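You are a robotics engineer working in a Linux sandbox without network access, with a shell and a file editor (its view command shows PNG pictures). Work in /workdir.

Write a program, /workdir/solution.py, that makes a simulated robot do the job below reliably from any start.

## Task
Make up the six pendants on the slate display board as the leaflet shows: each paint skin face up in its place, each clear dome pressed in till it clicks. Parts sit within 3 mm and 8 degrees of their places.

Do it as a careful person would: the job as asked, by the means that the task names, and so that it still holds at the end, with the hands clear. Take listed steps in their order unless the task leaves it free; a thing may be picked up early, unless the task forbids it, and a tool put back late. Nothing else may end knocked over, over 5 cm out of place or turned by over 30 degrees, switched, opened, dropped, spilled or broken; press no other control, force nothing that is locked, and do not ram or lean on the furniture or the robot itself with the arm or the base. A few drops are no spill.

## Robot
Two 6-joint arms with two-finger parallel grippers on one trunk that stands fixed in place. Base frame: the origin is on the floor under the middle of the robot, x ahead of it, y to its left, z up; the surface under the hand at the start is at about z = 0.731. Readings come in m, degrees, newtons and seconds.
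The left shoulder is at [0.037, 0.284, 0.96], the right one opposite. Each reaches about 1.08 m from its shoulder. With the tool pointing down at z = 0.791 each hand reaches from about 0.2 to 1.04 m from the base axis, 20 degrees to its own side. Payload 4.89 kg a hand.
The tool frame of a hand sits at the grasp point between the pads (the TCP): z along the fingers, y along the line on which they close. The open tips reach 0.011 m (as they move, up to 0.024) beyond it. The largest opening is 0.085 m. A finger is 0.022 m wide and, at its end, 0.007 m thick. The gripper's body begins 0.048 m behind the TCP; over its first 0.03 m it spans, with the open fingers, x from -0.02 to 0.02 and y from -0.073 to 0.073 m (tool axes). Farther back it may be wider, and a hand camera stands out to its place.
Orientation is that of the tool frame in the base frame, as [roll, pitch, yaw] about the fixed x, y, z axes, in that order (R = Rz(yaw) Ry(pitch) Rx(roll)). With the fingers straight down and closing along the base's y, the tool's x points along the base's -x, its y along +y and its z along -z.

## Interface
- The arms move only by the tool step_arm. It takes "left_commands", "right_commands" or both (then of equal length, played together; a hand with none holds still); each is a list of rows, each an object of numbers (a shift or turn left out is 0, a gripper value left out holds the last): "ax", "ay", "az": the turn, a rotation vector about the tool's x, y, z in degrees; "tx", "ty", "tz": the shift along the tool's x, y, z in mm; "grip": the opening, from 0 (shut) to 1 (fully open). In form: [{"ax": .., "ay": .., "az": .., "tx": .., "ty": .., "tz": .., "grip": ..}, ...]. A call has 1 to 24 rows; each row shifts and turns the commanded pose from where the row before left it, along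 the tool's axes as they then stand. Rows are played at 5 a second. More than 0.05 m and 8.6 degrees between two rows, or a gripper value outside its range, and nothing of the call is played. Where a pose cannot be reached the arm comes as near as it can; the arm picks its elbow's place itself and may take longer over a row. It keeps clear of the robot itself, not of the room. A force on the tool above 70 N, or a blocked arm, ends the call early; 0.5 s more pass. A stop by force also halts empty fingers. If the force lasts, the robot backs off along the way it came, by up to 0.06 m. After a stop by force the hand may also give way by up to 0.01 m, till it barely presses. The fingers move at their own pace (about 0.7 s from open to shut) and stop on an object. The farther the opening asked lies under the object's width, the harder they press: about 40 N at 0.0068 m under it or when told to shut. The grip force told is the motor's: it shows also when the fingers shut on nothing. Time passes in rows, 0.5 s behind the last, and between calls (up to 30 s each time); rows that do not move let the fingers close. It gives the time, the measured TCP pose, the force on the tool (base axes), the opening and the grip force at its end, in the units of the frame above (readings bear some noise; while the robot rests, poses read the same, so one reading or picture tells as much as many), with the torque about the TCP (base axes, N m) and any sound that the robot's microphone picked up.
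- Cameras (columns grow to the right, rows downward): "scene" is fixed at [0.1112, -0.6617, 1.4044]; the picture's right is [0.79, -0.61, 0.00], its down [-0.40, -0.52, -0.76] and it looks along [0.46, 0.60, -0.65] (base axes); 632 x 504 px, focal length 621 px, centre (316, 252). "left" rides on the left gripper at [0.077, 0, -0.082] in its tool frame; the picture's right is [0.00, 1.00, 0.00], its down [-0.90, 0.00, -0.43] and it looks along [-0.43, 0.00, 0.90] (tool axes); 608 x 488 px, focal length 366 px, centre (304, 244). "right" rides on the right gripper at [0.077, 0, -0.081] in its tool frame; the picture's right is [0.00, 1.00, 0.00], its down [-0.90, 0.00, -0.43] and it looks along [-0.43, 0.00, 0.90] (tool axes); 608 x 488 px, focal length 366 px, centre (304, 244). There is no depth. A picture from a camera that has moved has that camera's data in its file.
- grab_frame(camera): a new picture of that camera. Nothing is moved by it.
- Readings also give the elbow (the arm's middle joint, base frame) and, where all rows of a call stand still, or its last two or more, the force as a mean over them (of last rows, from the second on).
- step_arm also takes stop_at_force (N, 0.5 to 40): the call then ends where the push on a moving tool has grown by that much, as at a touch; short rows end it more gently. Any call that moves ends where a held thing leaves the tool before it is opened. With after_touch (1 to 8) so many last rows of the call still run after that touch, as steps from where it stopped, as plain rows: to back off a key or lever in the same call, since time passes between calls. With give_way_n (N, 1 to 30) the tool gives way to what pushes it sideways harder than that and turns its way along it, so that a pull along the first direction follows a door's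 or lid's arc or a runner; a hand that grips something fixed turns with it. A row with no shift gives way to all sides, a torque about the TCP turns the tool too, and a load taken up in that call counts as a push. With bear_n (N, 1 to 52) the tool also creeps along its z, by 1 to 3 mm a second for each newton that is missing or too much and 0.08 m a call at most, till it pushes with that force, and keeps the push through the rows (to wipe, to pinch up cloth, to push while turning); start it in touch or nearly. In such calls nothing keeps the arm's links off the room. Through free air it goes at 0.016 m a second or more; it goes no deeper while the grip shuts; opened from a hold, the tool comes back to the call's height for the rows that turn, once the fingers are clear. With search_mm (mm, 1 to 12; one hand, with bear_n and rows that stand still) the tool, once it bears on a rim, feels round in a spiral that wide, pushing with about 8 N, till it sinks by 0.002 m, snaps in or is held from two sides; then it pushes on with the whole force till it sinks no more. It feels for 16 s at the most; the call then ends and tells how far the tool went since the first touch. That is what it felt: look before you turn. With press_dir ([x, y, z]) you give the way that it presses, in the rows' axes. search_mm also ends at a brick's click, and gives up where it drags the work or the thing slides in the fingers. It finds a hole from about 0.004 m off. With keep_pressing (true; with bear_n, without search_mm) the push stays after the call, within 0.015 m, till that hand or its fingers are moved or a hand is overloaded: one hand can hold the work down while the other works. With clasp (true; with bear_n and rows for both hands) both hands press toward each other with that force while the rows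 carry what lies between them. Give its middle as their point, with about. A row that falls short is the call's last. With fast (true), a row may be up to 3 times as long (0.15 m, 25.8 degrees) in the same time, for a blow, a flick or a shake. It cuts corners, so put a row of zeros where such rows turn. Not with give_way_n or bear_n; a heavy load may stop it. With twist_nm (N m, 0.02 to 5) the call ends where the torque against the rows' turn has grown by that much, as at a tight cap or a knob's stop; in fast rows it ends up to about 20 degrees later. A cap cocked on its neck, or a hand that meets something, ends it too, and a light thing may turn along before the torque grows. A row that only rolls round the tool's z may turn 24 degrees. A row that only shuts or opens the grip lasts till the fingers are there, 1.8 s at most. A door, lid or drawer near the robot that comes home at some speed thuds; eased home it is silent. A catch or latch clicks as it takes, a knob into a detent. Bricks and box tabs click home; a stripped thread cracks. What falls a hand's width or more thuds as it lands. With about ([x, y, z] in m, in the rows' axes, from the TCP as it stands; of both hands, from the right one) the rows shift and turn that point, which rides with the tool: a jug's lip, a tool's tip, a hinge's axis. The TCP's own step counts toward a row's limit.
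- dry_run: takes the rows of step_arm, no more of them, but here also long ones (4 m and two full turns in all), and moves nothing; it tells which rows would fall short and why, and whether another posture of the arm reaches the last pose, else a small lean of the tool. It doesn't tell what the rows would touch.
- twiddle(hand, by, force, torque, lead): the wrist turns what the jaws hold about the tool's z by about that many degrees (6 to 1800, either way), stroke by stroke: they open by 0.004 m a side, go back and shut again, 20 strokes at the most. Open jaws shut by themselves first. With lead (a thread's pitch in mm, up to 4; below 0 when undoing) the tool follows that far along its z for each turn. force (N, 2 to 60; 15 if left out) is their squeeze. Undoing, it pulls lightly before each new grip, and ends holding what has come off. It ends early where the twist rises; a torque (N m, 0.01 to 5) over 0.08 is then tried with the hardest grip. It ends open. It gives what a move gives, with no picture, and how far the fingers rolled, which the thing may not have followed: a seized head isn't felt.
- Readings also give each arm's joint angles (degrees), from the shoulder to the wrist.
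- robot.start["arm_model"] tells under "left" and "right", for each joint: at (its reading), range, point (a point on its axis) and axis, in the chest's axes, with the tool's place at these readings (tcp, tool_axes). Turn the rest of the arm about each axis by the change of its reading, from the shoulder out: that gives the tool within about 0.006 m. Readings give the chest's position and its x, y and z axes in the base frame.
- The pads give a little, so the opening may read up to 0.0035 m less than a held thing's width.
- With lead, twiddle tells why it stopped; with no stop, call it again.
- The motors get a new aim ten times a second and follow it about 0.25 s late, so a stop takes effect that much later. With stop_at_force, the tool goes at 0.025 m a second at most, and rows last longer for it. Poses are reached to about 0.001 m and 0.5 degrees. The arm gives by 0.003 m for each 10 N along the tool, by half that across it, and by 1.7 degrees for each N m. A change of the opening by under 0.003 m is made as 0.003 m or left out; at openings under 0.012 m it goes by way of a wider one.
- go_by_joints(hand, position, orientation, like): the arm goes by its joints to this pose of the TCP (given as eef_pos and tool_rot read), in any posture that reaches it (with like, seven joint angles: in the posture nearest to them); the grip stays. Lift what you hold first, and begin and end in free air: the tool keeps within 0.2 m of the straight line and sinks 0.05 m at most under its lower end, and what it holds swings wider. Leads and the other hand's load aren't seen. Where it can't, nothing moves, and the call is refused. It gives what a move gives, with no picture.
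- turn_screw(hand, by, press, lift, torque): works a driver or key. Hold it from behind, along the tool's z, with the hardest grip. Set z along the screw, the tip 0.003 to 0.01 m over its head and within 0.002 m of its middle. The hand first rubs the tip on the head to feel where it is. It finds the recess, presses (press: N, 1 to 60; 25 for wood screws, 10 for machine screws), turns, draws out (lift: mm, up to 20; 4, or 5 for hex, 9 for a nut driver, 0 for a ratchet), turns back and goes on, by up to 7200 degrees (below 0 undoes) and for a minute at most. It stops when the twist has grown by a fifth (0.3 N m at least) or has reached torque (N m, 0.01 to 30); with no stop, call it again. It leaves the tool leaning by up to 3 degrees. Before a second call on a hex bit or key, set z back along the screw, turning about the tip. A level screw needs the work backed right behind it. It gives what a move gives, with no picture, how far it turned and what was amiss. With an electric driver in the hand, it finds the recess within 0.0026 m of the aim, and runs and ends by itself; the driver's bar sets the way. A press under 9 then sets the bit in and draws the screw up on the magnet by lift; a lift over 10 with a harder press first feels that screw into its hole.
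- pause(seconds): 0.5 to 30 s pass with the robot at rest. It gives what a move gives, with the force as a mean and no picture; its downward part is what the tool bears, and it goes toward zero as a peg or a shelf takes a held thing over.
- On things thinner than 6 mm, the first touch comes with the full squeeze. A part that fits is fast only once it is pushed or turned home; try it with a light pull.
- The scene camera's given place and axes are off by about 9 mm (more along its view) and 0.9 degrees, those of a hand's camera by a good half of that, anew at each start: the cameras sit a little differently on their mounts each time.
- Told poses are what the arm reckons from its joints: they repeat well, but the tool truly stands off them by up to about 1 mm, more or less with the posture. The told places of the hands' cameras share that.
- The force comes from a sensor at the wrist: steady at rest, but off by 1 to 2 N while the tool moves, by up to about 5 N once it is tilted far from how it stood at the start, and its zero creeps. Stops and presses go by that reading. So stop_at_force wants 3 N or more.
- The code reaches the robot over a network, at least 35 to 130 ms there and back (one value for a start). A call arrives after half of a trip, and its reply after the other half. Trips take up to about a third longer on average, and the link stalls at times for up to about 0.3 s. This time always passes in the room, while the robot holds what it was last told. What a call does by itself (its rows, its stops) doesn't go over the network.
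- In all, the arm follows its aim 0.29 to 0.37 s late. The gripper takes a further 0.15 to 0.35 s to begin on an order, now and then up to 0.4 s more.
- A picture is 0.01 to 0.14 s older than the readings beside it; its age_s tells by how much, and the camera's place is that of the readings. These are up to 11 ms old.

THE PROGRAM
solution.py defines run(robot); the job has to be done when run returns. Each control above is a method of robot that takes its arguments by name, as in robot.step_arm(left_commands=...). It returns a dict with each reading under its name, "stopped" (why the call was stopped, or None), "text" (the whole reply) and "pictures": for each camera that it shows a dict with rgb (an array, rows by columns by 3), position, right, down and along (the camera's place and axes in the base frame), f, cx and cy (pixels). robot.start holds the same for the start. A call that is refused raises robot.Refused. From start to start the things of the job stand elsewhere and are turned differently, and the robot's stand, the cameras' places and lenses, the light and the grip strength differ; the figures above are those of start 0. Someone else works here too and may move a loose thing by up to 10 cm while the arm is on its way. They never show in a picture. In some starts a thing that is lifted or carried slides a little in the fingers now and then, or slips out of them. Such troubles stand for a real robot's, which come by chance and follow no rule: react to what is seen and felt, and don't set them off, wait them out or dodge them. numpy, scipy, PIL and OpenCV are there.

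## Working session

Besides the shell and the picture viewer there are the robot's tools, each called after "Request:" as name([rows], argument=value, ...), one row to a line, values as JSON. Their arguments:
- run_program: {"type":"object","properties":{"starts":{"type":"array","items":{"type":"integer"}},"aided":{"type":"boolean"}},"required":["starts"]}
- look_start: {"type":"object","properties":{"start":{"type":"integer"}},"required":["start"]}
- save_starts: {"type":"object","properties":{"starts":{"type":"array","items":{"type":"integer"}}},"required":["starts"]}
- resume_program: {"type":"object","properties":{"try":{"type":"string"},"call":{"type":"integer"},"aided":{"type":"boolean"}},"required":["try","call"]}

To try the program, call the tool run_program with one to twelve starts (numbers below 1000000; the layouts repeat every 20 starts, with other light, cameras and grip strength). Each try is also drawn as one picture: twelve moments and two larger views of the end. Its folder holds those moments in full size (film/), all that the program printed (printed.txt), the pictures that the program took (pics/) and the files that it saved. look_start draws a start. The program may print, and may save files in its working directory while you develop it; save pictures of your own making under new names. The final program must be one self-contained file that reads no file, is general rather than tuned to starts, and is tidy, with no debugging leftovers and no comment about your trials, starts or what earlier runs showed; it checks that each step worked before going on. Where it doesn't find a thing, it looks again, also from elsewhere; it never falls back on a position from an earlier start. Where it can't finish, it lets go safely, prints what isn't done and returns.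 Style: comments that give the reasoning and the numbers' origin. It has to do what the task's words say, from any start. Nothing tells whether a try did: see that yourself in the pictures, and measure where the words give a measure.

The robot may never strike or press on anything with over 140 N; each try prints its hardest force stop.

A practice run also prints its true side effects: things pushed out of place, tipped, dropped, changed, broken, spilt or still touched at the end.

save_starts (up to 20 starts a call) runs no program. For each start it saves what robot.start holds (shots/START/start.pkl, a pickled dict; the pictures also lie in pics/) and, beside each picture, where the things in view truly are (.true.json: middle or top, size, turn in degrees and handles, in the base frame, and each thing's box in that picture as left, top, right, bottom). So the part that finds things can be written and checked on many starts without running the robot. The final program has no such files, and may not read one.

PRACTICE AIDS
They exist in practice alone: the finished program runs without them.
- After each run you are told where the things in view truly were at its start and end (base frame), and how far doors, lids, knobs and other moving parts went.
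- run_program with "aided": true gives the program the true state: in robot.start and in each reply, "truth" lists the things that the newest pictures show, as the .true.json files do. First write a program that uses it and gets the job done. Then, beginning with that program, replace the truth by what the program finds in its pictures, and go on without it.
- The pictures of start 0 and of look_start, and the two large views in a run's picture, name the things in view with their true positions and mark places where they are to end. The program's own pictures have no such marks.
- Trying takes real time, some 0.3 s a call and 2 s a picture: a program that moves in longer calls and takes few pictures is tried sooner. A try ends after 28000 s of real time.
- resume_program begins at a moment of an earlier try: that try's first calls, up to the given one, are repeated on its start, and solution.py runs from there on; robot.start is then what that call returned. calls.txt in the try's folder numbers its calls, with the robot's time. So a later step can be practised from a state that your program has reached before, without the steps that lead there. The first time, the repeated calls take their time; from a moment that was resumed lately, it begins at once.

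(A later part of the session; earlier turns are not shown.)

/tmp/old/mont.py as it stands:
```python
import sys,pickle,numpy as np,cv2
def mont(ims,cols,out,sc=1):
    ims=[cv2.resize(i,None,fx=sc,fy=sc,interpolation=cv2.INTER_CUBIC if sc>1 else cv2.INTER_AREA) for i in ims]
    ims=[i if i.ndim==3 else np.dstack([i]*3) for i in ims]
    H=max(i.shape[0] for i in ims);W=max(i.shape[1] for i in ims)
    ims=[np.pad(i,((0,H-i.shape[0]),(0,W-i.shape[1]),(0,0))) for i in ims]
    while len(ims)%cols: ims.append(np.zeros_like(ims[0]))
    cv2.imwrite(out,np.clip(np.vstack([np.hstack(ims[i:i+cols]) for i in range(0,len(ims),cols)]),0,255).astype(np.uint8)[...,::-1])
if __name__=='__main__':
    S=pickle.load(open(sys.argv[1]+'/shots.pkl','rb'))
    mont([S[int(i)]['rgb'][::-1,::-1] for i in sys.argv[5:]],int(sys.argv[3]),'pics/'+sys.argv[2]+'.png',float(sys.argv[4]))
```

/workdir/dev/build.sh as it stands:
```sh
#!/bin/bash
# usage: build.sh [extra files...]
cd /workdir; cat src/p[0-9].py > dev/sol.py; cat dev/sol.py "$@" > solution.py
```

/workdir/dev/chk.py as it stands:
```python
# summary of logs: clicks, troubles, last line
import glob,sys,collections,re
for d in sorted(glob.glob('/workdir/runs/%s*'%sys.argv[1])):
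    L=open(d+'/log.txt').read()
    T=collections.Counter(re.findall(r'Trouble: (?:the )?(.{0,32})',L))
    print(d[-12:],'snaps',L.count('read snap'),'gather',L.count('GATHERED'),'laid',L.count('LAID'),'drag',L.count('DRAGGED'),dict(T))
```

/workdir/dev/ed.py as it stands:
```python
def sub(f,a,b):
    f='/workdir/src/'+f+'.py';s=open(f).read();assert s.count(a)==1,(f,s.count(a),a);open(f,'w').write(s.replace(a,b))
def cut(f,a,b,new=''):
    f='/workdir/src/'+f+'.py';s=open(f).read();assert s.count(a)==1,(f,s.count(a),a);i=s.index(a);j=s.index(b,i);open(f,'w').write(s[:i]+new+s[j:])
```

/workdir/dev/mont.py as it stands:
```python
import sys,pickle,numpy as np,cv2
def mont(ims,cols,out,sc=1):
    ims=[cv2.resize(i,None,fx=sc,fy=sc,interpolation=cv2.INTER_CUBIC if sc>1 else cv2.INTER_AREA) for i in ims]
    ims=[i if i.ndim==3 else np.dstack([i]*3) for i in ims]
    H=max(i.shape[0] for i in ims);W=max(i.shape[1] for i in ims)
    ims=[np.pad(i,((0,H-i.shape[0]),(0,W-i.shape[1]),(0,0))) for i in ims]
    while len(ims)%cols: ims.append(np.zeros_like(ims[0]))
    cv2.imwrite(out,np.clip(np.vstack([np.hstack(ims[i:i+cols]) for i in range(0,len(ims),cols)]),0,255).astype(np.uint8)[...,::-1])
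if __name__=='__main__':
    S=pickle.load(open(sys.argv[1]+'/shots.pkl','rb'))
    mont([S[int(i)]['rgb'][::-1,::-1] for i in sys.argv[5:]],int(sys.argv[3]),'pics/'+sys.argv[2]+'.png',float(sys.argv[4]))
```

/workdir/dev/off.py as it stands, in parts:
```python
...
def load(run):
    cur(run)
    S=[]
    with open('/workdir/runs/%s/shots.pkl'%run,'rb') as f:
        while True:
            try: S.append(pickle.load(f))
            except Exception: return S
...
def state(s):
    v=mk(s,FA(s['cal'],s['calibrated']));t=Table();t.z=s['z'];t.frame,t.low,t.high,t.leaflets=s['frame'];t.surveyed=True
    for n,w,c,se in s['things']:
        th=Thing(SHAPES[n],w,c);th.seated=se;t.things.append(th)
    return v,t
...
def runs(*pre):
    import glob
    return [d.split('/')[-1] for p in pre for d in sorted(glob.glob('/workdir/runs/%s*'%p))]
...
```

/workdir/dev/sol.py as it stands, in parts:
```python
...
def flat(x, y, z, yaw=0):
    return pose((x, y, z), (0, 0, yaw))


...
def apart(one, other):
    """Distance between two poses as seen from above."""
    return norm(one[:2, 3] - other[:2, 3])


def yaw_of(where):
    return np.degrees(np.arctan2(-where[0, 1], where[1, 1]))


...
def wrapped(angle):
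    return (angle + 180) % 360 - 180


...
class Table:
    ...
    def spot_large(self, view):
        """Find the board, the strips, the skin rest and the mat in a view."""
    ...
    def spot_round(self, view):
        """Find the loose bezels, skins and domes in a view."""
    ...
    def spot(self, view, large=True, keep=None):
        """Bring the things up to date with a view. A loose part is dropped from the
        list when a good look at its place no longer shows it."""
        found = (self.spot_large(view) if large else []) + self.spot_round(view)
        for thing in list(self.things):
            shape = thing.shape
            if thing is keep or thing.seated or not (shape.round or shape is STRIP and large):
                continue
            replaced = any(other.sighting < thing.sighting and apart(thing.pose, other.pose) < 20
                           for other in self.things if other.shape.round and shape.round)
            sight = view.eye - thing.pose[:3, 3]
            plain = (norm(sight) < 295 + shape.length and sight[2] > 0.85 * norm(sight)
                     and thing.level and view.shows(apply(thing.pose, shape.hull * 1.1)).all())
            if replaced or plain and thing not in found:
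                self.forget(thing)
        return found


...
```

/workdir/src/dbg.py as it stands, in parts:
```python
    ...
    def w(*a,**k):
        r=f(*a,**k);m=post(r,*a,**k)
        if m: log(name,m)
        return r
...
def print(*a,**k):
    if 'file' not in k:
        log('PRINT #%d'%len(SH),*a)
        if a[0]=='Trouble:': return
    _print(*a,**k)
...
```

View /workdir/pics/a.png

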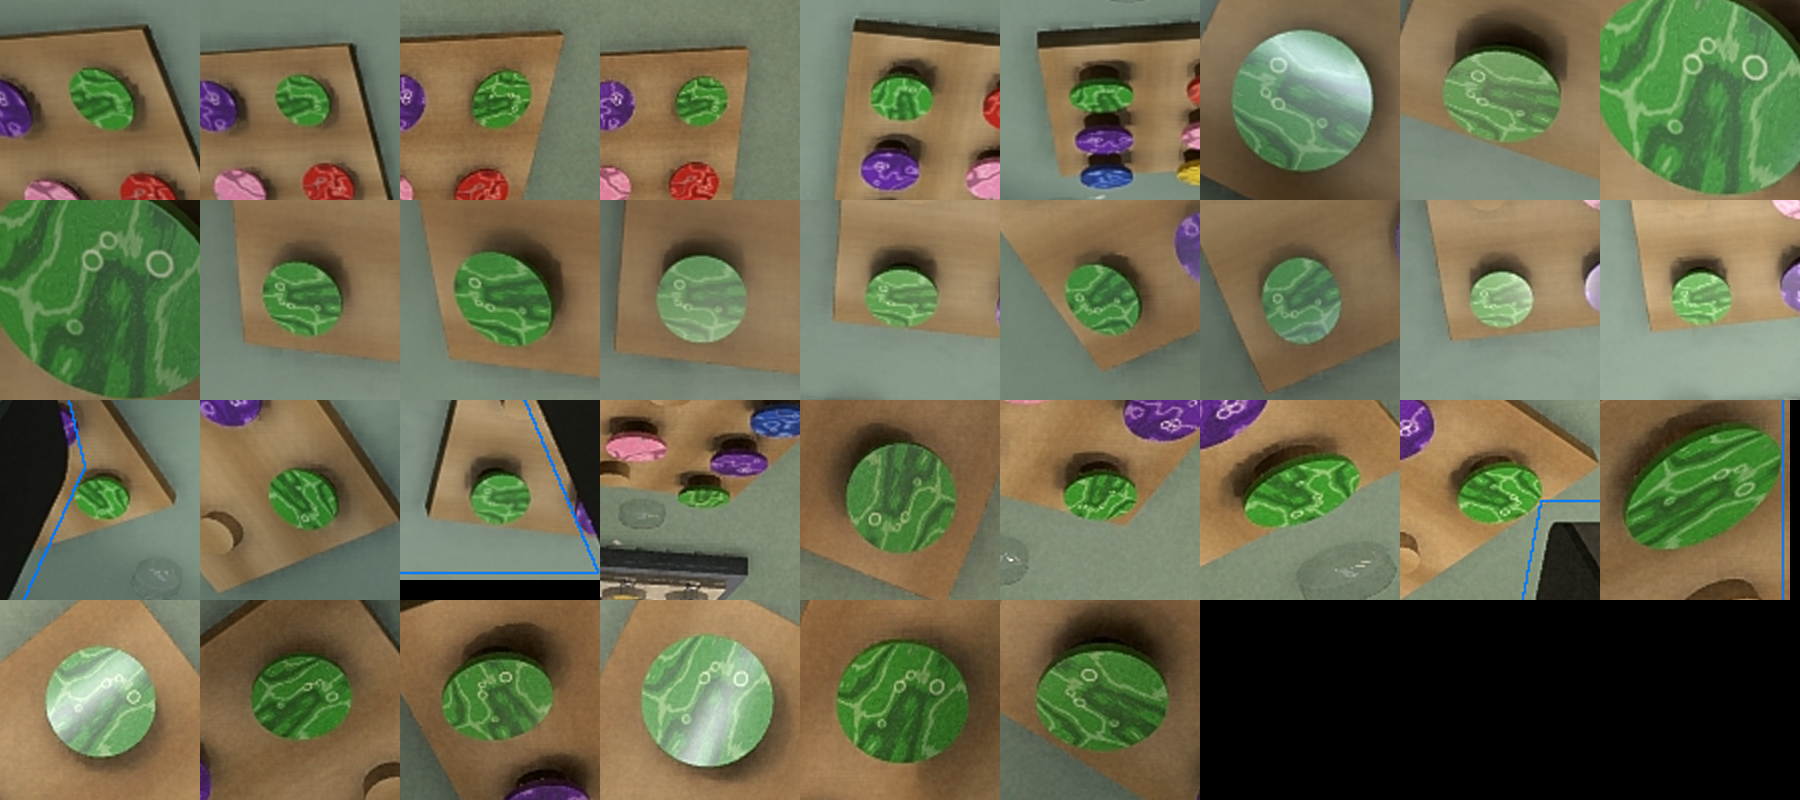

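```bash
cd /workdir/dev; python - <<'E'
from off import *
S=load('035_start291')
for i in (79,81,94,143): print(i,[(n,w[:3,3].round()) for n,w,c,se in S[i]['things'] if apart(w,flat(542,-54,0))<70])
E
awk '$1>1040 && $1<1135' ../runs/035_start291/log.txt | cut -c1-190
```

```text
79 [('skin', array([542., -56., 759.])), ('skin', array([ 545., -116.,  761.])), ('skin', array([604., -51., 760.]))]
81 [('skin', array([ 546., -115.,  760.])), ('skin', array([605., -50., 761.])), ('dome', array([542., -52., 751.]))]
94 [('skin rest', array([ 577., -114.,  742.])), ('skin', array([ 546., -115.,  760.])), ('dome', array([542., -52., 751.]))]
143 [('skin', array([ 546., -115.,  760.])), ('dome', array([542., -52., 751.])), ('skin', array([543., -54., 762.]))]
1047.5 LOC3 skin 140 141 512 -54 -0 green 80 True
1047.5 find === green skin try 1 #143 (542.8 -54.4 761.5 y180.0 t0.2)
1058.9 examine #145 (542.8 -54.5 761.8 y-86.9 t0.3) level False TRUE d(-0.2 -0.5) foot761 y-87 t0
1058.9 pick right cost 0.8 open 48 tool (542.9 -54.5 785.2 y-131.9 t179.7) -> (465.6 91.8 765.8 y-105.0 t180.0)
1070.7 lower touch False tips 21.5
1074.2 picked #147 (542.9 -54.7 761.7 y-86.9 t0.3) 0.79 (543.1 -54.9 761.7 y-86.9 t0.3) 0.81 TRUE d(0.1 0.1) foot761 y-87 t0
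1077.6 hold #148 w34.0 at [-0.19  0.58 23.77] d [-0.32  0.16  0.35] rot [-0.15 -0.24  0.  ] sc 0.86 0.86
1085.5 lower touch True tips 0.4 foot -0.4
1089.3 lay_down LAID (465.6 91.8 742.4 y-60.0 t0.0)
1089.3 find === green skin try 2 #149 (465.6 91.8 742.4 y-60.0 t0.0)
1093.7 examine #150 (464.9 91.9 742.4 y-60.0 t0.0) level True TRUE d(-0.1 -0.1) foot742 y-60 t0
1093.7 pick right cost 2.5 open 48 tool (464.9 91.9 765.8 y-105.0 t180.0) -> (460.5 183.6 792.3 y146.7 t180.0)
1103.0 lower touch False tips 2.3
1107.5 picked #152 (465.1 91.7 742.3 y-60.0 t0.1) 0.81 (465.4 91.4 742.3 y-60.0 t0.2) 0.84 TRUE d(0.4 -0.6) foot742 y-60 t0
1116.7 hold #153 w34.0 at [-1.14  0.42 24.  ] d [-0.02  0.1   0.3 ] rot [ 0.04 -0.07 -0.  ] sc 0.85 0.85
1116.7 locate_holder #153 (460.8 182.5 765.4 y-168.4 t0.1) 0.83 TRUE d(-0.2 -0.2) foot765 y-168 t0
1125.8 lower touch False tips 34.6 foot 33.6
1133.3 locate_holder #154 (460.6 182.6 765.1 y-168.3 t0.0) 0.92 TRUE d(-0.4 -0.1) foot765 y-168 t0
1133.3 sits True #155 [-0.71 -0.65  0.5   0.    0.    0.33] 0.00 TRUE d(0.2 0.4) foot768 y-167 t0
1133.3 straighten yaw error 0.3
1133.3 find === blue skin try 1 #156 (550.0 -177.1 760.4 y0.0 t0.1)
```

```bash
cd /workdir/dev; python - <<'E'
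from ed import *
sub('p3','''        found = (self.spot_large(view) if large else []) + self.spot_round(view)
        for thing in list(self.things):
''','''        found = (self.spot_large(view) if large else []) + self.spot_round(view)

        def doubt(thing):  # glare can make a skin pass for a dome, but not the reverse
            return min(thing.sighting, 1 if thing.colour and thing in found else np.inf)

        for thing in list(self.things):
''')
sub('p3','''any(other.sighting < thing.sighting and apart''','''any(doubt(other) < doubt(thing) and apart''')
E
./build.sh; python lint.py; python - <<'E'
from off import *
S=load('035_start291')
v,t=state(S[93])
for x in t.things: x.sighting=180
t.spot(v);print([(x.colour or x.shape.name) for x in t.things if apart(x.pose,flat(542,-54,0))<70])
E
./build.sh src/dbg.py; rm -rf ../bak/src_038; cp -r ../src ../bak/src_038; df -h /workdir | tail -1
```

```text
undefined set() unused set()
['purple', 'green']
/dev/vda        252G   30G   52G  37% /
```

Request:
run_program(starts=[286,322,324,326,327,330,333,335,337,339,346,350], aided=true)

```text
start 286: the program ran to its end; ended at 1582 s after 802 calls; force stops 0; side effects: none; picture: runs/038_start286/film.png
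truly, at the start (base frame, m): slate display board middle [0.801, 0.242, 0.736], turned -104.0 degrees; display strip middle [0.596, 0.213, 0.734], turned -103.0 degrees; display strip middle [0.879, 0.576, 0.734], turned 27.0 degrees; pendant bezel middle [0.673, 0.485, 0.732], turned 51.0 degrees; red paint skin disc middle [0.864, 0.009, 0.748], turned -87.0 degrees; pendant bezel middle [0.552, 0.508, 0.732], turned -56.0 degrees; yellow paint skin disc middle [0.87, -0.115, 0.748], turned -87.0 degrees; pendant bezel middle [0.624, 0.404, 0.732], turned 176.0 degrees; green paint skin disc middle [0.802, 0.006, 0.748], turned -87.0 degrees; pendant bezel middle [0.528, 0.402, 0.732], turned -2.0 degrees; blue paint skin disc middle [0.808, -0.118, 0.748], turned -87.0 degrees; pendant bezel middle [0.63, 0.619, 0.732], turned 57.0 degrees; purple paint skin disc middle [0.805, -0.056, 0.748], turned -87.0 degrees; pendant bezel middle [0.827, 0.433, 0.732], turned 84.0 degrees; pink paint skin disc middle [0.867, -0.053, 0.748], turned -87.0 degrees; clear dome middle [0.723, 0.033, 0.739], turned 56.0 degrees
truly, at the end (base frame, m): slate display board middle [0.801, 0.242, 0.736], turned -104.0 degrees; display strip middle [0.84, 0.232, 0.747], turned -104.0 degrees; display strip middle [0.763, 0.252, 0.747], turned -104.0 degrees; pendant bezel middle [0.827, 0.176, 0.755], turned -107.0 degrees; red paint skin disc middle [0.851, 0.29, 0.755], turned -100.0 degrees; pendant bezel middle [0.763, 0.252, 0.755], turned -104.0 degrees; yellow paint skin disc middle [0.837, 0.233, 0.755], turned -105.0 degrees; pendant bezel middle [0.842, 0.231, 0.755], turned -105.0 degrees; green paint skin disc middle [0.822, 0.178, 0.755], turned -102.0 degrees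; pendant bezel middle [0.778, 0.308, 0.755], turned -105.0 degrees; blue paint skin disc middle [0.772, 0.309, 0.755], turned -106.0 degrees; pendant bezel middle [0.75, 0.195, 0.755], turned -106.0 degrees; purple paint skin disc middle [0.758, 0.253, 0.755], turned -104.0 degrees; pendant bezel middle [0.856, 0.289, 0.755], turned -105.0 degrees; pink paint skin disc middle [0.745, 0.197, 0.755], turned -107.0 degrees; clear dome middle [0.745, 0.196, 0.764], turned 42.0 degrees
All six pendants are made up.

start 322: the program ran to its end; ended at 1188 s after 640 calls; force stops 0; side effects: none; picture: runs/038_start322/film.png
truly, at the start (base frame, m): slate display board middle [0.765, 0.171, 0.749], turned 103.0 degrees; display strip middle [0.604, 0.177, 0.747], turned 84.0 degrees; display strip middle [0.803, 0.557, 0.747], turned -90.0 degrees; pendant bezel middle [0.522, 0.33, 0.746], turned -10.0 degrees; red paint skin disc middle [0.804, -0.06, 0.761], turned -89.0 degrees; pendant bezel middle [0.646, 0.568, 0.746], turned -45.0 degrees; yellow paint skin disc middle [0.807, -0.184, 0.761], turned -89.0 degrees; pendant bezel middle [0.852, 0.376, 0.746], turned 123.0 degrees; green paint skin disc middle [0.742, -0.061, 0.761], turned -89.0 degrees; pendant bezel middle [0.709, 0.482, 0.746], turned -155.0 degrees; blue paint skin disc middle [0.745, -0.185, 0.761], turned -89.0 degrees; pendant bezel middle [0.757, 0.343, 0.746], turned -170.0 degrees; purple paint skin disc middle [0.744, -0.123, 0.761], turned -89.0 degrees; pendant bezel middle [0.57, 0.485, 0.746], turned -44.0 degrees; pink paint skin disc middle [0.806, -0.122, 0.761], turned -89.0 degrees; clear dome middle [0.639, -0.134, 0.754], turned -35.0 degrees
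truly, at the end (base frame, m): slate display board middle [0.765, 0.171, 0.749], turned 103.0 degrees; display strip middle [0.805, 0.179, 0.76], turned -77.0 degrees; display strip middle [0.727, 0.161, 0.76], turned -77.0 degrees; pendant bezel middle [0.819, 0.122, 0.769], turned -77.0 degrees; red paint skin disc middle [0.789, 0.235, 0.768], turned -77.0 degrees; pendant bezel middle [0.741, 0.104, 0.769], turned -75.0 degrees; yellow paint skin disc middle [0.801, 0.178, 0.768], turned -74.0 degrees; pendant bezel middle [0.806, 0.18, 0.769], turned -75.0 degrees; green paint skin disc middle [0.815, 0.121, 0.768], turned -75.0 degrees; pendant bezel middle [0.715, 0.217, 0.769], turned -74.0 degrees; blue paint skin disc middle [0.71, 0.215, 0.768], turned -75.0 degrees; pendant bezel middle [0.793, 0.236, 0.769], turned -76.0 degrees; purple paint skin disc middle [0.724, 0.16, 0.768], turned -73.0 degrees; pendant bezel middle [0.729, 0.161, 0.769], turned -77.0 degrees; pink paint skin disc middle [0.737, 0.102, 0.768], turned -75.0 degrees; clear dome middle [0.815, 0.121, 0.778], turned -22.0 degrees
All six pendants are made up.

start 324: the program ran to its end; ended at 1212 s after 639 calls; force stops 0; side effects: none; picture: runs/038_start324/film.png
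truly, at the start (base frame, m): slate display board middle [0.559, 0.261, 0.741], turned 13.0 degrees; display strip middle [0.376, 0.442, 0.739], turned -78.0 degrees; display strip middle [0.562, 0.545, 0.739], turned -69.0 degrees; pendant bezel middle [0.482, 0.467, 0.738], turned -43.0 degrees; red paint skin disc middle [0.628, 0.115, 0.753], turned -81.0 degrees; pendant bezel middle [0.513, 0.391, 0.738], turned 87.0 degrees; yellow paint skin disc middle [0.647, -0.007, 0.753], turned -81.0 degrees; pendant bezel middle [0.315, 0.609, 0.738], turned 158.0 degrees; green paint skin disc middle [0.567, 0.106, 0.753], turned -81.0 degrees; pendant bezel middle [0.443, 0.575, 0.738], turned -134.0 degrees; blue paint skin disc middle [0.586, -0.017, 0.753], turned -81.0 degrees; pendant bezel middle [0.325, 0.754, 0.738], turned -50.0 degrees; purple paint skin disc middle [0.576, 0.045, 0.753], turned -81.0 degrees; pendant bezel middle [0.277, 0.45, 0.738], turned -94.0 degrees; pink paint skin disc middle [0.638, 0.054, 0.753], turned -81.0 degrees; clear dome middle [0.668, -0.115, 0.74], turned -62.0 degrees
truly, at the end (base frame, m): slate display board middle [0.559, 0.261, 0.741], turned 13.0 degrees; display strip middle [0.569, 0.221, 0.752], turned -167.0 degrees; display strip middle [0.551, 0.299, 0.752], turned -167.0 degrees; pendant bezel middle [0.57, 0.221, 0.761], turned -167.0 degrees; red paint skin disc middle [0.625, 0.238, 0.76], turned -171.0 degrees; pendant bezel middle [0.626, 0.234, 0.761], turned -168.0 degrees; yellow paint skin disc middle [0.568, 0.226, 0.76], turned -164.0 degrees; pendant bezel middle [0.552, 0.298, 0.761], turned -167.0 degrees; green paint skin disc middle [0.512, 0.212, 0.76], turned -167.0 degrees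; pendant bezel middle [0.609, 0.312, 0.761], turned -167.0 degrees; blue paint skin disc middle [0.607, 0.317, 0.76], turned -166.0 degrees; pendant bezel middle [0.495, 0.286, 0.761], turned -167.0 degrees; purple paint skin disc middle [0.551, 0.304, 0.76], turned -165.0 degrees; pendant bezel middle [0.513, 0.208, 0.761], turned -167.0 degrees; pink paint skin disc middle [0.495, 0.291, 0.76], turned -166.0 degrees; clear dome middle [0.607, 0.317, 0.77], turned -50.0 degrees
All six pendants are made up.

start 326: the program ran to its end; ended at 1363 s after 695 calls; force stops 0; side effects: none; picture: runs/038_start326/film.png
truly, at the start (base frame, m): slate display board middle [0.701, 0.235, 0.751], turned -104.0 degrees; display strip middle [0.496, 0.205, 0.749], turned -103.0 degrees; display strip middle [0.779, 0.568, 0.749], turned 27.0 degrees; pendant bezel middle [0.573, 0.478, 0.747], turned 51.0 degrees; red paint skin disc middle [0.764, 0.002, 0.763], turned -87.0 degrees; pendant bezel middle [0.452, 0.5, 0.747], turned -56.0 degrees; yellow paint skin disc middle [0.77, -0.122, 0.763], turned -87.0 degrees; pendant bezel middle [0.525, 0.397, 0.747], turned 176.0 degrees; green paint skin disc middle [0.702, -0.001, 0.763], turned -87.0 degrees; pendant bezel middle [0.428, 0.395, 0.747], turned -2.0 degrees; blue paint skin disc middle [0.709, -0.125, 0.763], turned -87.0 degrees; pendant bezel middle [0.53, 0.612, 0.747], turned 57.0 degrees; purple paint skin disc middle [0.705, -0.063, 0.763], turned -87.0 degrees; pendant bezel middle [0.727, 0.425, 0.747], turned 84.0 degrees; pink paint skin disc middle [0.767, -0.06, 0.763], turned -87.0 degrees; clear dome middle [0.623, 0.026, 0.754], turned 56.0 degrees
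truly, at the end (base frame, m): slate display board middle [0.701, 0.234, 0.751], turned -104.0 degrees; display strip middle [0.741, 0.225, 0.762], turned -104.0 degrees; display strip middle [0.663, 0.244, 0.762], turned -104.0 degrees; pendant bezel middle [0.727, 0.168, 0.77], turned -105.0 degrees; red paint skin disc middle [0.751, 0.28, 0.77], turned -105.0 degrees; pendant bezel middle [0.665, 0.243, 0.77], turned -105.0 degrees; yellow paint skin disc middle [0.737, 0.225, 0.77], turned -104.0 degrees; pendant bezel middle [0.742, 0.225, 0.77], turned -104.0 degrees; green paint skin disc middle [0.723, 0.169, 0.77], turned -106.0 degrees; pendant bezel middle [0.678, 0.3, 0.77], turned -106.0 degrees; blue paint skin disc middle [0.673, 0.301, 0.77], turned -105.0 degrees; pendant bezel middle [0.651, 0.187, 0.77], turned -104.0 degrees; purple paint skin disc middle [0.659, 0.244, 0.77], turned -107.0 degrees; pendant bezel middle [0.756, 0.28, 0.77], turned -104.0 degrees; pink paint skin disc middle [0.646, 0.188, 0.77], turned -102.0 degrees; clear dome middle [0.646, 0.188, 0.779], turned 44.0 degrees
All six pendants are made up.

start 327: the program ran to its end; ended at 1197 s after 641 calls; force stops 0; side effects: none; picture: runs/038_start327/film.png
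truly, at the start (base frame, m): slate display board middle [0.654, 0.168, 0.75], turned -81.0 degrees; display strip middle [0.46, 0.184, 0.748], turned 91.0 degrees; display strip middle [0.515, 0.558, 0.748], turned -83.0 degrees; pendant bezel middle [0.714, 0.363, 0.746], turned -35.0 degrees; red paint skin disc middle [0.748, -0.005, 0.762], turned -92.0 degrees; pendant bezel middle [0.764, 0.505, 0.746], turned 174.0 degrees; yellow paint skin disc middle [0.744, -0.129, 0.762], turned -92.0 degrees; pendant bezel middle [0.613, 0.37, 0.746], turned -139.0 degrees; green paint skin disc middle [0.686, -0.003, 0.762], turned -92.0 degrees; pendant bezel middle [0.391, 0.341, 0.746], turned 36.0 degrees; blue paint skin disc middle [0.682, -0.127, 0.762], turned -92.0 degrees; pendant bezel middle [0.457, 0.425, 0.746], turned 135.0 degrees; purple paint skin disc middle [0.684, -0.065, 0.762], turned -92.0 degrees; pendant bezel middle [0.534, 0.355, 0.746], turned -91.0 degrees; pink paint skin disc middle [0.746, -0.067, 0.762], turned -92.0 degrees; clear dome middle [0.53, -0.219, 0.748], turned -119.0 degrees
truly, at the end (base frame, m): slate display board middle [0.654, 0.168, 0.75], turned -81.0 degrees; display strip middle [0.694, 0.174, 0.761], turned -81.0 degrees; display strip middle [0.615, 0.162, 0.761], turned -81.0 degrees; pendant bezel middle [0.687, 0.232, 0.769], turned -80.0 degrees; red paint skin disc middle [0.682, 0.231, 0.769], turned -85.0 degrees; pendant bezel middle [0.625, 0.105, 0.769], turned -81.0 degrees; yellow paint skin disc middle [0.69, 0.172, 0.769], turned -77.0 degrees; pendant bezel middle [0.696, 0.173, 0.769], turned -81.0 degrees; green paint skin disc middle [0.699, 0.115, 0.769], turned -82.0 degrees; pendant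 bezel middle [0.607, 0.219, 0.769], turned -80.0 degrees; blue paint skin disc middle [0.603, 0.217, 0.769], turned -76.0 degrees; pendant bezel middle [0.616, 0.162, 0.769], turned -82.0 degrees; purple paint skin disc middle [0.612, 0.161, 0.769], turned -78.0 degrees; pendant bezel middle [0.705, 0.116, 0.769], turned -81.0 degrees; pink paint skin disc middle [0.62, 0.105, 0.769], turned -82.0 degrees; clear dome middle [0.602, 0.218, 0.778], turned -110.0 degrees
All six pendants are made up.

start 330: the program ran to its end; ended at 1340 s after 716 calls; force stops 0; side effects: none; picture: runs/038_start330/film.png
truly, at the start (base frame, m): slate display board middle [0.529, 0.125, 0.739], turned 5.0 degrees; display strip middle [0.348, 0.097, 0.737], turned 77.0 degrees; display strip middle [0.574, 0.558, 0.737], turned -121.0 degrees; pendant bezel middle [0.293, 0.335, 0.735], turned 128.0 degrees; red paint skin disc middle [0.578, -0.033, 0.751], turned -88.0 degrees; pendant bezel middle [0.445, 0.437, 0.735], turned 95.0 degrees; yellow paint skin disc middle [0.583, -0.157, 0.751], turned -88.0 degrees; pendant bezel middle [0.347, 0.482, 0.735], turned 126.0 degrees; green paint skin disc middle [0.516, -0.036, 0.751], turned -88.0 degrees; pendant bezel middle [0.436, 0.252, 0.735], turned -80.0 degrees; blue paint skin disc middle [0.521, -0.16, 0.751], turned -88.0 degrees; pendant bezel middle [0.387, 0.566, 0.735], turned -61.0 degrees; purple paint skin disc middle [0.518, -0.098, 0.751], turned -88.0 degrees; pendant bezel middle [0.524, 0.272, 0.735], turned 64.0 degrees; pink paint skin disc middle [0.58, -0.095, 0.751], turned -88.0 degrees; clear dome middle [0.393, -0.274, 0.737], turned 127.0 degrees
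truly, at the end (base frame, m): slate display board middle [0.529, 0.125, 0.739], turned 5.0 degrees; display strip middle [0.534, 0.084, 0.75], turned -175.0 degrees; display strip middle [0.525, 0.165, 0.75], turned -175.0 degrees; pendant bezel middle [0.476, 0.077, 0.758], turned -173.0 degrees; red paint skin disc middle [0.592, 0.093, 0.758], turned -174.0 degrees; pendant bezel middle [0.583, 0.169, 0.758], turned -174.0 degrees; yellow paint skin disc middle [0.534, 0.088, 0.758], turned 176.0 degrees; pendant bezel middle [0.526, 0.164, 0.758], turned -175.0 degrees; green paint skin disc middle [0.475, 0.081, 0.758], turned -171.0 degrees; pendant bezel middle [0.534, 0.084, 0.758], turned -175.0 degrees; blue paint skin disc middle [0.583, 0.174, 0.758], turned -177.0 degrees; pendant bezel middle [0.467, 0.159, 0.758], turned -174.0 degrees; purple paint skin disc middle [0.525, 0.17, 0.758], turned -174.0 degrees; pendant bezel middle [0.592, 0.089, 0.758], turned -175.0 degrees; pink paint skin disc middle [0.465, 0.163, 0.758], turned -174.0 degrees; clear dome middle [0.466, 0.164, 0.767], turned 131.0 degrees
All six pendants are made up.

start 333: the program ran to its end; ended at 1440 s after 753 calls; force stops 0; side effects: none; picture: runs/038_start333/film.png
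truly, at the start (base frame, m): slate display board middle [0.59, 0.206, 0.742], turned 78.0 degrees; display strip middle [0.448, 0.218, 0.74], turned -100.0 degrees; display strip middle [0.769, 0.562, 0.74], turned 77.0 degrees; pendant bezel middle [0.524, 0.658, 0.739], turned -146.0 degrees; red paint skin disc middle [0.665, -0.054, 0.754], turned -100.0 degrees; pendant bezel middle [0.581, 0.363, 0.739], turned -20.0 degrees; yellow paint skin disc middle [0.642, -0.176, 0.754], turned -100.0 degrees; pendant bezel middle [0.449, 0.404, 0.739], turned -167.0 degrees; green paint skin disc middle [0.604, -0.043, 0.754], turned -100.0 degrees; pendant bezel middle [0.671, 0.615, 0.739], turned 133.0 degrees; blue paint skin disc middle [0.581, -0.165, 0.754], turned -100.0 degrees; pendant bezel middle [0.761, 0.346, 0.739], turned -142.0 degrees; purple paint skin disc middle [0.592, -0.104, 0.754], turned -100.0 degrees; pendant bezel middle [0.493, 0.514, 0.739], turned -103.0 degrees; pink paint skin disc middle [0.653, -0.115, 0.754], turned -100.0 degrees; clear dome middle [0.324, 0.06, 0.741], turned -128.0 degrees
truly, at the end (base frame, m): slate display board middle [0.59, 0.206, 0.742], turned 78.0 degrees; display strip middle [0.63, 0.198, 0.753], turned -102.0 degrees; display strip middle [0.552, 0.214, 0.753], turned -102.0 degrees; pendant bezel middle [0.541, 0.158, 0.762], turned -102.0 degrees; red paint skin disc middle [0.639, 0.257, 0.761], turned -98.0 degrees; pendant bezel middle [0.644, 0.255, 0.762], turned -102.0 degrees; yellow paint skin disc middle [0.626, 0.2, 0.761], turned -106.0 degrees; pendant bezel middle [0.62, 0.142, 0.762], turned -103.0 degrees; green paint skin disc middle [0.615, 0.143, 0.761], turned -102.0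 degrees; pendant bezel middle [0.553, 0.215, 0.762], turned -102.0 degrees; blue paint skin disc middle [0.56, 0.273, 0.761], turned -98.0 degrees; pendant bezel middle [0.631, 0.198, 0.762], turned -103.0 degrees; purple paint skin disc middle [0.548, 0.215, 0.761], turned -98.0 degrees; pendant bezel middle [0.565, 0.272, 0.762], turned -102.0 degrees; pink paint skin disc middle [0.537, 0.159, 0.761], turned -102.0 degrees; clear dome middle [0.548, 0.216, 0.771], turned -140.0 degrees
All six pendants are made up.

start 335: the program ran to its end; ended at 1342 s after 739 calls; force stops 0; side effects: none; picture: runs/038_start335/film.png
truly, at the start (base frame, m): slate display board middle [0.534, 0.137, 0.75], turned -95.0 degrees; display strip middle [0.376, 0.111, 0.748], turned -81.0 degrees; display strip middle [0.657, 0.38, 0.748], turned -104.0 degrees; pendant bezel middle [0.349, 0.253, 0.747], turned -110.0 degrees; red paint skin disc middle [0.604, -0.076, 0.762], turned -65.0 degrees; pendant bezel middle [0.463, 0.445, 0.747], turned 93.0 degrees; yellow paint skin disc middle [0.657, -0.188, 0.762], turned -65.0 degrees; pendant bezel middle [0.445, 0.528, 0.747], turned 51.0 degrees; green paint skin disc middle [0.548, -0.102, 0.762], turned -65.0 degrees; pendant bezel middle [0.539, 0.511, 0.747], turned -174.0 degrees; blue paint skin disc middle [0.601, -0.214, 0.762], turned -65.0 degrees; pendant bezel middle [0.436, 0.342, 0.747], turned -148.0 degrees; purple paint skin disc middle [0.574, -0.158, 0.762], turned -65.0 degrees; pendant bezel middle [0.539, 0.321, 0.747], turned 20.0 degrees; pink paint skin disc middle [0.63, -0.132, 0.762], turned -65.0 degrees; clear dome middle [0.292, -0.282, 0.749], turned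 -105.0 degrees
truly, at the end (base frame, m): slate display board middle [0.534, 0.137, 0.75], turned -95.0 degrees; display strip middle [0.575, 0.133, 0.761], turned -95.0 degrees; display strip middle [0.495, 0.141, 0.761], turned -95.0 degrees; pendant bezel middle [0.571, 0.076, 0.77], turned -96.0 degrees; red paint skin disc middle [0.575, 0.192, 0.769], turned -93.0 degrees; pendant bezel middle [0.501, 0.199, 0.77], turned -95.0 degrees; yellow paint skin disc middle [0.571, 0.133, 0.769], turned -111.0 degrees; pendant bezel middle [0.491, 0.083, 0.77], turned -96.0 degrees; green paint skin disc middle [0.567, 0.076, 0.769], turned -91.0 degrees; pendant bezel middle [0.496, 0.14, 0.77], turned -96.0 degrees; blue paint skin disc middle [0.496, 0.2, 0.769], turned -91.0 degrees; pendant bezel middle [0.576, 0.133, 0.77], turned -95.0 degrees; purple paint skin disc middle [0.491, 0.141, 0.769], turned -90.0 degrees; pendant bezel middle [0.581, 0.191, 0.77], turned -95.0 degrees; pink paint skin disc middle [0.486, 0.084, 0.769], turned -98.0 degrees; clear dome middle [0.486, 0.084, 0.779], turned -110.0 degrees
All six pendants are made up.

start 337: the program ran to its end; ended at 1383 s after 735 calls; force stops 0; side effects: none; picture: runs/038_start337/film.png
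truly, at the start (base frame, m): slate display board middle [0.534, 0.226, 0.739], turned -87.0 degrees; display strip middle [0.364, 0.238, 0.737], turned -87.0 degrees; display strip middle [0.721, 0.539, 0.737], turned -150.0 degrees; pendant bezel middle [0.519, 0.615, 0.735], turned -131.0 degrees; red paint skin disc middle [0.619, -0.013, 0.751], turned -87.0 degrees; pendant bezel middle [0.336, 0.588, 0.735], turned -51.0 degrees; yellow paint skin disc middle [0.626, -0.137, 0.751], turned -87.0 degrees; pendant bezel middle [0.317, 0.403, 0.735], turned 75.0 degrees; green paint skin disc middle [0.557, -0.017, 0.751], turned -87.0 degrees; pendant bezel middle [0.501, 0.452, 0.735], turned -61.0 degrees; blue paint skin disc middle [0.564, -0.141, 0.751], turned -87.0 degrees; pendant bezel middle [0.411, 0.404, 0.735], turned -90.0 degrees; purple paint skin disc middle [0.561, -0.079, 0.751], turned -87.0 degrees; pendant bezel middle [0.601, 0.412, 0.735], turned -91.0 degrees; pink paint skin disc middle [0.623, -0.075, 0.751], turned -87.0 degrees; clear dome middle [0.377, -0.029, 0.743], turned 97.0 degrees
truly, at the end (base frame, m): slate display board middle [0.534, 0.226, 0.739], turned -87.0 degrees; display strip middle [0.575, 0.228, 0.75], turned -87.0 degrees; display strip middle [0.495, 0.224, 0.75], turned -87.0 degrees; pendant bezel middle [0.5, 0.166, 0.758], turned -86.0 degrees; red paint skin disc middle [0.568, 0.285, 0.758], turned -87.0 degrees; pendant bezel middle [0.496, 0.223, 0.758], turned -87.0 degrees; yellow paint skin disc middle [0.57, 0.228, 0.758], turned -90.0 degrees; pendant bezel middle [0.492, 0.281, 0.758], turned -87.0 degrees; green paint skin disc middle [0.574, 0.169, 0.758], turned -82.0 degrees;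 pendant bezel middle [0.576, 0.228, 0.758], turned -86.0 degrees; blue paint skin disc middle [0.487, 0.281, 0.758], turned -89.0 degrees; pendant bezel middle [0.58, 0.169, 0.758], turned -85.0 degrees; purple paint skin disc middle [0.491, 0.223, 0.758], turned -82.0 degrees; pendant bezel middle [0.573, 0.286, 0.758], turned -86.0 degrees; pink paint skin disc middle [0.495, 0.166, 0.758], turned -83.0 degrees; clear dome middle [0.487, 0.281, 0.767], turned 100.0 degrees
All six pendants are made up.

start 339: the program ran to its end; ended at 1404 s after 736 calls; force stops 0; side effects: none; picture: runs/038_start339/film.png
truly, at the start (base frame, m): slate display board middle [0.515, 0.029, 0.75], turned -88.0 degrees; display strip middle [0.326, 0.025, 0.748], turned -100.0 degrees; display strip middle [0.585, 0.39, 0.748], turned 76.0 degrees; pendant bezel middle [0.453, 0.438, 0.746], turned 97.0 degrees; red paint skin disc middle [0.541, -0.147, 0.762], turned -89.0 degrees; pendant bezel middle [0.341, 0.272, 0.746], turned -27.0 degrees; yellow paint skin disc middle [0.544, -0.271, 0.762], turned -89.0 degrees; pendant bezel middle [0.448, 0.197, 0.746], turned 72.0 degrees; green paint skin disc middle [0.479, -0.149, 0.762], turned -89.0 degrees; pendant bezel middle [0.235, 0.135, 0.746], turned 123.0 degrees; blue paint skin disc middle [0.482, -0.273, 0.762], turned -89.0 degrees; pendant bezel middle [0.376, 0.361, 0.746], turned -137.0 degrees; purple paint skin disc middle [0.481, -0.211, 0.762], turned -89.0 degrees; pendant bezel middle [0.525, 0.226, 0.746], turned -150.0 degrees; pink paint skin disc middle [0.543, -0.209, 0.762], turned -89.0 degrees; clear dome middle [0.625, -0.293, 0.748], turned -60.0 degrees
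truly, at the end (base frame, m): slate display board middle [0.515, 0.029, 0.75], turned -88.0 degrees; display strip middle [0.556, 0.031, 0.761], turned -88.0 degrees; display strip middle [0.476, 0.029, 0.761], turned -88.0 degrees; pendant bezel middle [0.479, -0.029, 0.769], turned -88.0 degrees; red paint skin disc middle [0.548, 0.089, 0.769], turned -87.0 degrees; pendant bezel middle [0.475, 0.087, 0.769], turned -89.0 degrees; yellow paint skin disc middle [0.553, 0.032, 0.769], turned -89.0 degrees; pendant bezel middle [0.557, 0.032, 0.769], turned -87.0 degrees; green paint skin disc middle [0.553, -0.027, 0.769], turned -87.0 degrees; pendant bezel middle [0.559, -0.026, 0.769], turned -88.0 degrees; blue paint skin disc middle [0.47, 0.087, 0.769], turned -87.0 degrees; pendant bezel middle [0.477, 0.029, 0.769], turned -87.0 degrees; purple paint skin disc middle [0.473, 0.029, 0.769], turned -90.0 degrees; pendant bezel middle [0.554, 0.089, 0.769], turned -87.0 degrees; pink paint skin disc middle [0.474, -0.029, 0.769], turned -86.0 degrees; clear dome middle [0.552, 0.031, 0.778], turned -56.0 degrees
All six pendants are made up.

start 346: the program ran to its end; ended at 1217 s after 653 calls; force stops 0; side effects: none; picture: runs/038_start346/film.png
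truly, at the start (base frame, m): slate display board middle [0.701, 0.235, 0.74], turned -104.0 degrees; display strip middle [0.496, 0.205, 0.738], turned -103.0 degrees; display strip middle [0.779, 0.568, 0.738], turned 27.0 degrees; pendant bezel middle [0.573, 0.478, 0.737], turned 51.0 degrees; red paint skin disc middle [0.764, 0.002, 0.752], turned -87.0 degrees; pendant bezel middle [0.452, 0.5, 0.737], turned -56.0 degrees; yellow paint skin disc middle [0.77, -0.122, 0.752], turned -87.0 degrees; pendant bezel middle [0.525, 0.397, 0.737], turned 176.0 degrees; green paint skin disc middle [0.702, -0.001, 0.752], turned -87.0 degrees; pendant bezel middle [0.428, 0.395, 0.737], turned -2.0 degrees; blue paint skin disc middle [0.709, -0.125, 0.752], turned -87.0 degrees; pendant bezel middle [0.53, 0.612, 0.737], turned 57.0 degrees; purple paint skin disc middle [0.705, -0.063, 0.752], turned -87.0 degrees; pendant bezel middle [0.727, 0.425, 0.737], turned 84.0 degrees; pink paint skin disc middle [0.767, -0.06, 0.752], turned -87.0 degrees; clear dome middle [0.623, 0.026, 0.743], turned 56.0 degrees
truly, at the end (base frame, m): slate display board middle [0.701, 0.235, 0.74], turned -104.0 degrees; display strip middle [0.741, 0.225, 0.751], turned -104.0 degrees; display strip middle [0.663, 0.245, 0.751], turned -104.0 degrees; pendant bezel middle [0.728, 0.168, 0.76], turned -106.0 degrees; red paint skin disc middle [0.752, 0.281, 0.759], turned -108.0 degrees; pendant bezel middle [0.664, 0.245, 0.76], turned -105.0 degrees; yellow paint skin disc middle [0.737, 0.226, 0.759], turned -105.0 degrees; pendant bezel middle [0.742, 0.225, 0.76], turned -105.0 degrees; green paint skin disc middle [0.724, 0.17, 0.759], turned -106.0 degrees; pendant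 bezel middle [0.679, 0.301, 0.76], turned -104.0 degrees; blue paint skin disc middle [0.673, 0.302, 0.759], turned -105.0 degrees; pendant bezel middle [0.65, 0.189, 0.76], turned -106.0 degrees; purple paint skin disc middle [0.659, 0.246, 0.759], turned -109.0 degrees; pendant bezel middle [0.756, 0.281, 0.76], turned -102.0 degrees; pink paint skin disc middle [0.645, 0.19, 0.759], turned -109.0 degrees; clear dome middle [0.751, 0.282, 0.769], turned 42.0 degrees
All six pendants are made up.

start 350: the program ran to its end; ended at 1152 s after 617 calls; force stops 0; side effects: none; picture: runs/038_start350/film.png
truly, at the start (base frame, m): slate display board middle [0.529, 0.124, 0.75], turned 5.0 degrees; display strip middle [0.348, 0.097, 0.748], turned 77.0 degrees; display strip middle [0.574, 0.558, 0.748], turned -121.0 degrees; pendant bezel middle [0.293, 0.335, 0.747], turned 128.0 degrees; red paint skin disc middle [0.578, -0.033, 0.762], turned -88.0 degrees; pendant bezel middle [0.445, 0.436, 0.747], turned 95.0 degrees; yellow paint skin disc middle [0.583, -0.157, 0.762], turned -88.0 degrees; pendant bezel middle [0.348, 0.482, 0.747], turned 126.0 degrees; green paint skin disc middle [0.516, -0.036, 0.762], turned -88.0 degrees; pendant bezel middle [0.437, 0.252, 0.747], turned -80.0 degrees; blue paint skin disc middle [0.521, -0.16, 0.762], turned -88.0 degrees; pendant bezel middle [0.388, 0.566, 0.747], turned -61.0 degrees; purple paint skin disc middle [0.518, -0.098, 0.762], turned -88.0 degrees; pendant bezel middle [0.524, 0.272, 0.747], turned 64.0 degrees; pink paint skin disc middle [0.58, -0.095, 0.762], turned -88.0 degrees; clear dome middle [0.393, -0.274, 0.748], turned 127.0 degrees
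truly, at the end (base frame, m): slate display board middle [0.529, 0.124, 0.75], turned 5.0 degrees; display strip middle [0.534, 0.084, 0.761], turned -175.0 degrees; display strip middle [0.526, 0.165, 0.761], turned -175.0 degrees; pendant bezel middle [0.476, 0.077, 0.77], turned -175.0 degrees; red paint skin disc middle [0.59, 0.093, 0.769], turned -172.0 degrees; pendant bezel middle [0.584, 0.169, 0.77], turned -175.0 degrees; yellow paint skin disc middle [0.533, 0.087, 0.769], turned -175.0 degrees; pendant bezel middle [0.526, 0.164, 0.77], turned -176.0 degrees; green paint skin disc middle [0.475, 0.081, 0.769], turned -175.0 degrees; pendant bezel middle [0.534, 0.083, 0.77], turned -175.0 degrees; blue paint skin disc middle [0.584, 0.173, 0.769], turned -174.0 degrees; pendant bezel middle [0.469, 0.159, 0.77], turned -176.0 degrees; purple paint skin disc middle [0.525, 0.169, 0.769], turned -176.0 degrees; pendant bezel middle [0.591, 0.088, 0.77], turned -175.0 degrees; pink paint skin disc middle [0.468, 0.165, 0.769], turned -177.0 degrees; clear dome middle [0.468, 0.164, 0.779], turned 132.0 degrees
All six pendants are made up.
```

```bash
cd /workdir/dev; python chk.py 038; cat > t87.py <<'E'
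from off import *
for r in runs(*sys.argv[1:]):
    S=load(r);H={}
    for i,s in enumerate(S):
        T=[t for t in s['truth'] or [] if 'centre' in t]
        b=[w for n,w,c,se in s['things'] if n=='board']
        for t in T:
            if 'skin disc' in t['name'] and b and norm(np.array(t['centre'][:2])*1000-b[0][:2,3])<90 and abs(t['centre'][2]*1000-s['z']-28.5)<1.6:
                e=int(round(wrapped(t['yaw']-yaw_of(b[0]))));h=H.setdefault(t['name'].split()[0],[])
                if not h or abs(h[-1][1]-e)>1: h.append((i,e))
    print(r,' '.join(k+':'+','.join('%d'%e if j==0 else '#%d>%d'%(i,e) for j,(i,e) in enumerate(h)) for k,h in H.items()))
E
python t87.py 038 035 031
```

```text
038_start286 snaps 6 gather 0 laid 2 drag 0 {'part does not sit in its seat': 1}
038_start322 snaps 6 gather 0 laid 0 drag 0 {'part is not under the fingers': 1}
038_start324 snaps 6 gather 0 laid 1 drag 0 {}
038_start326 snaps 6 gather 0 laid 1 drag 0 {'part is not under the fingers': 1, 'part is no longer where it was s': 1, 'fingers did not close on the par': 1}
038_start327 snaps 6 gather 0 laid 0 drag 0 {}
038_start330 snaps 6 gather 1 laid 1 drag 0 {'part is not under the fingers': 1, 'part does not sit in its seat': 1}
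038_start333 snaps 6 gather 0 laid 3 drag 0 {'part has slipped out': 5, 'fingers did not close on the par': 1}
038_start335 snaps 6 gather 1 laid 1 drag 0 {'part is not under the fingers': 2}
038_start337 snaps 6 gather 1 laid 2 drag 0 {'part has slipped out': 2}
038_start339 snaps 6 gather 1 laid 1 drag 0 {'part has slipped out': 1}
038_start346 snaps 6 gather 0 laid 1 drag 0 {'part has slipped out': 1}
038_start350 snaps 6 gather 0 laid 0 drag 0 {}
038_start286 red:4 yellow:1 green:2 blue:-15,#122>-1 purple:2 pink:-3
038_start322 red:0 yellow:0,#132>3 green:2 blue:1 purple:4 pink:1
038_start324 red:-3 yellow:3 green:0 blue:1 purple:2 pink:2
038_start326 red:-1 yellow:0 green:-2 blue:0 purple:-3 pink:2
038_start327 red:-4 yellow:4 green:1,#137>-1 blue:4 purple:3 pink:-4,#152>-1
038_start330 red:2 yellow:0,#142>-9 green:0,#147>4 blue:-1 purple:2 pink:1
038_start333 red:4 yellow:-4 green:0 blue:3 purple:4 pink:0
038_start335 red:1 yellow:4,#146>-16 green:3 blue:4 purple:5 pink:4,#166>-3
038_start337 red:0 yellow:-3 green:3,#156>5 blue:-3 purple:5 pink:4
038_start339 red:0 yellow:2,#140>-1 green:0,#140>2 blue:1 purple:0,#155>-2 pink:2
038_start346 red:-4 yellow:-1 green:-2 blue:-1 purple:-4 pink:-4
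038_start350 red:3 yellow:2,#131>0 green:0 blue:3,#141>1 purple:3,#146>-1 pink:0,#151>-2
035_start285 red:0 yellow:4 green:-4 blue:2 purple:-1 pink:-5
035_start286 
035_start288 red:-3,#153>0 yellow:-3 green:2 blue:3,#172>5,#182>3 purple:3,#182>1 pink:3
035_start289 red:3 yellow:-2 green:2,#141>-1 blue:-3 purple:2 pink:-2,#156>1
035_start291 red:-4 yellow:-1 green:1 blue:4 purple:4,#202>-1 pink:0
035_start292 red:2 yellow:-1 green:-3 blue:-2 purple:2 pink:0
035_start294 red:5,#112>0 yellow:4,#166>2 green:3 blue:2 purple:1 pink:0
035_start296 red:0,#187>4 yellow:2 green:-4 blue:2,#212>0 purple:4 pink:-3
035_start300 red:2 yellow:0 green:3 blue:-4 purple:0 pink:0
035_start301 red:-3 yellow:1 green:-3,#161>0 blue:2 purple:3 pink:2
035_start303 red:-2 yellow:2 green:0,#136>-3 blue:1 purple:2 pink:-2
035_start318 red:-2 yellow:0 green:5 blue:-1 purple:5 pink:-2
031_start260 red:4 yellow:3,#152>1 green:-5,#157>1 blue:0 purple:0 pink:1
031_start261 red:-2 yellow:1 green:-3 blue:3 purple:-4 pink:-3
031_start262 red:-1 yellow:13 green:1 blue:5,#170>7 purple:3 pink:1
031_start263 red:-2,#126>0 yellow:1 green:-1 blue:-3 purple:-3 pink:-3
031_start264 red:0 yellow:3 green:-1 blue:0 purple:1 pink:2,#153>0
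031_start267 red:2 yellow:-4 green:0,#141>2 blue:1 purple:3,#151>5 pink:0
031_start270 red:3 yellow:0 green:0 blue:3 purple:3 pink:0
031_start273 red:1 yellow:-3 green:0,#160>-2 blue:0 purple:2 pink:0
031_start275 red:0 yellow:2 green:-4 blue:2 purple:-2 pink:-1
031_start277 red:-4 yellow:-3 green:-3 blue:-1 purple:-1 pink:-1
031_start278 red:-3 yellow:-3 green:-3 blue:0 purple:-2 pink:1
031_start279 red:0 yellow:-1 green:0 blue:-1 purple:-3,#167>-1 pink:4
```

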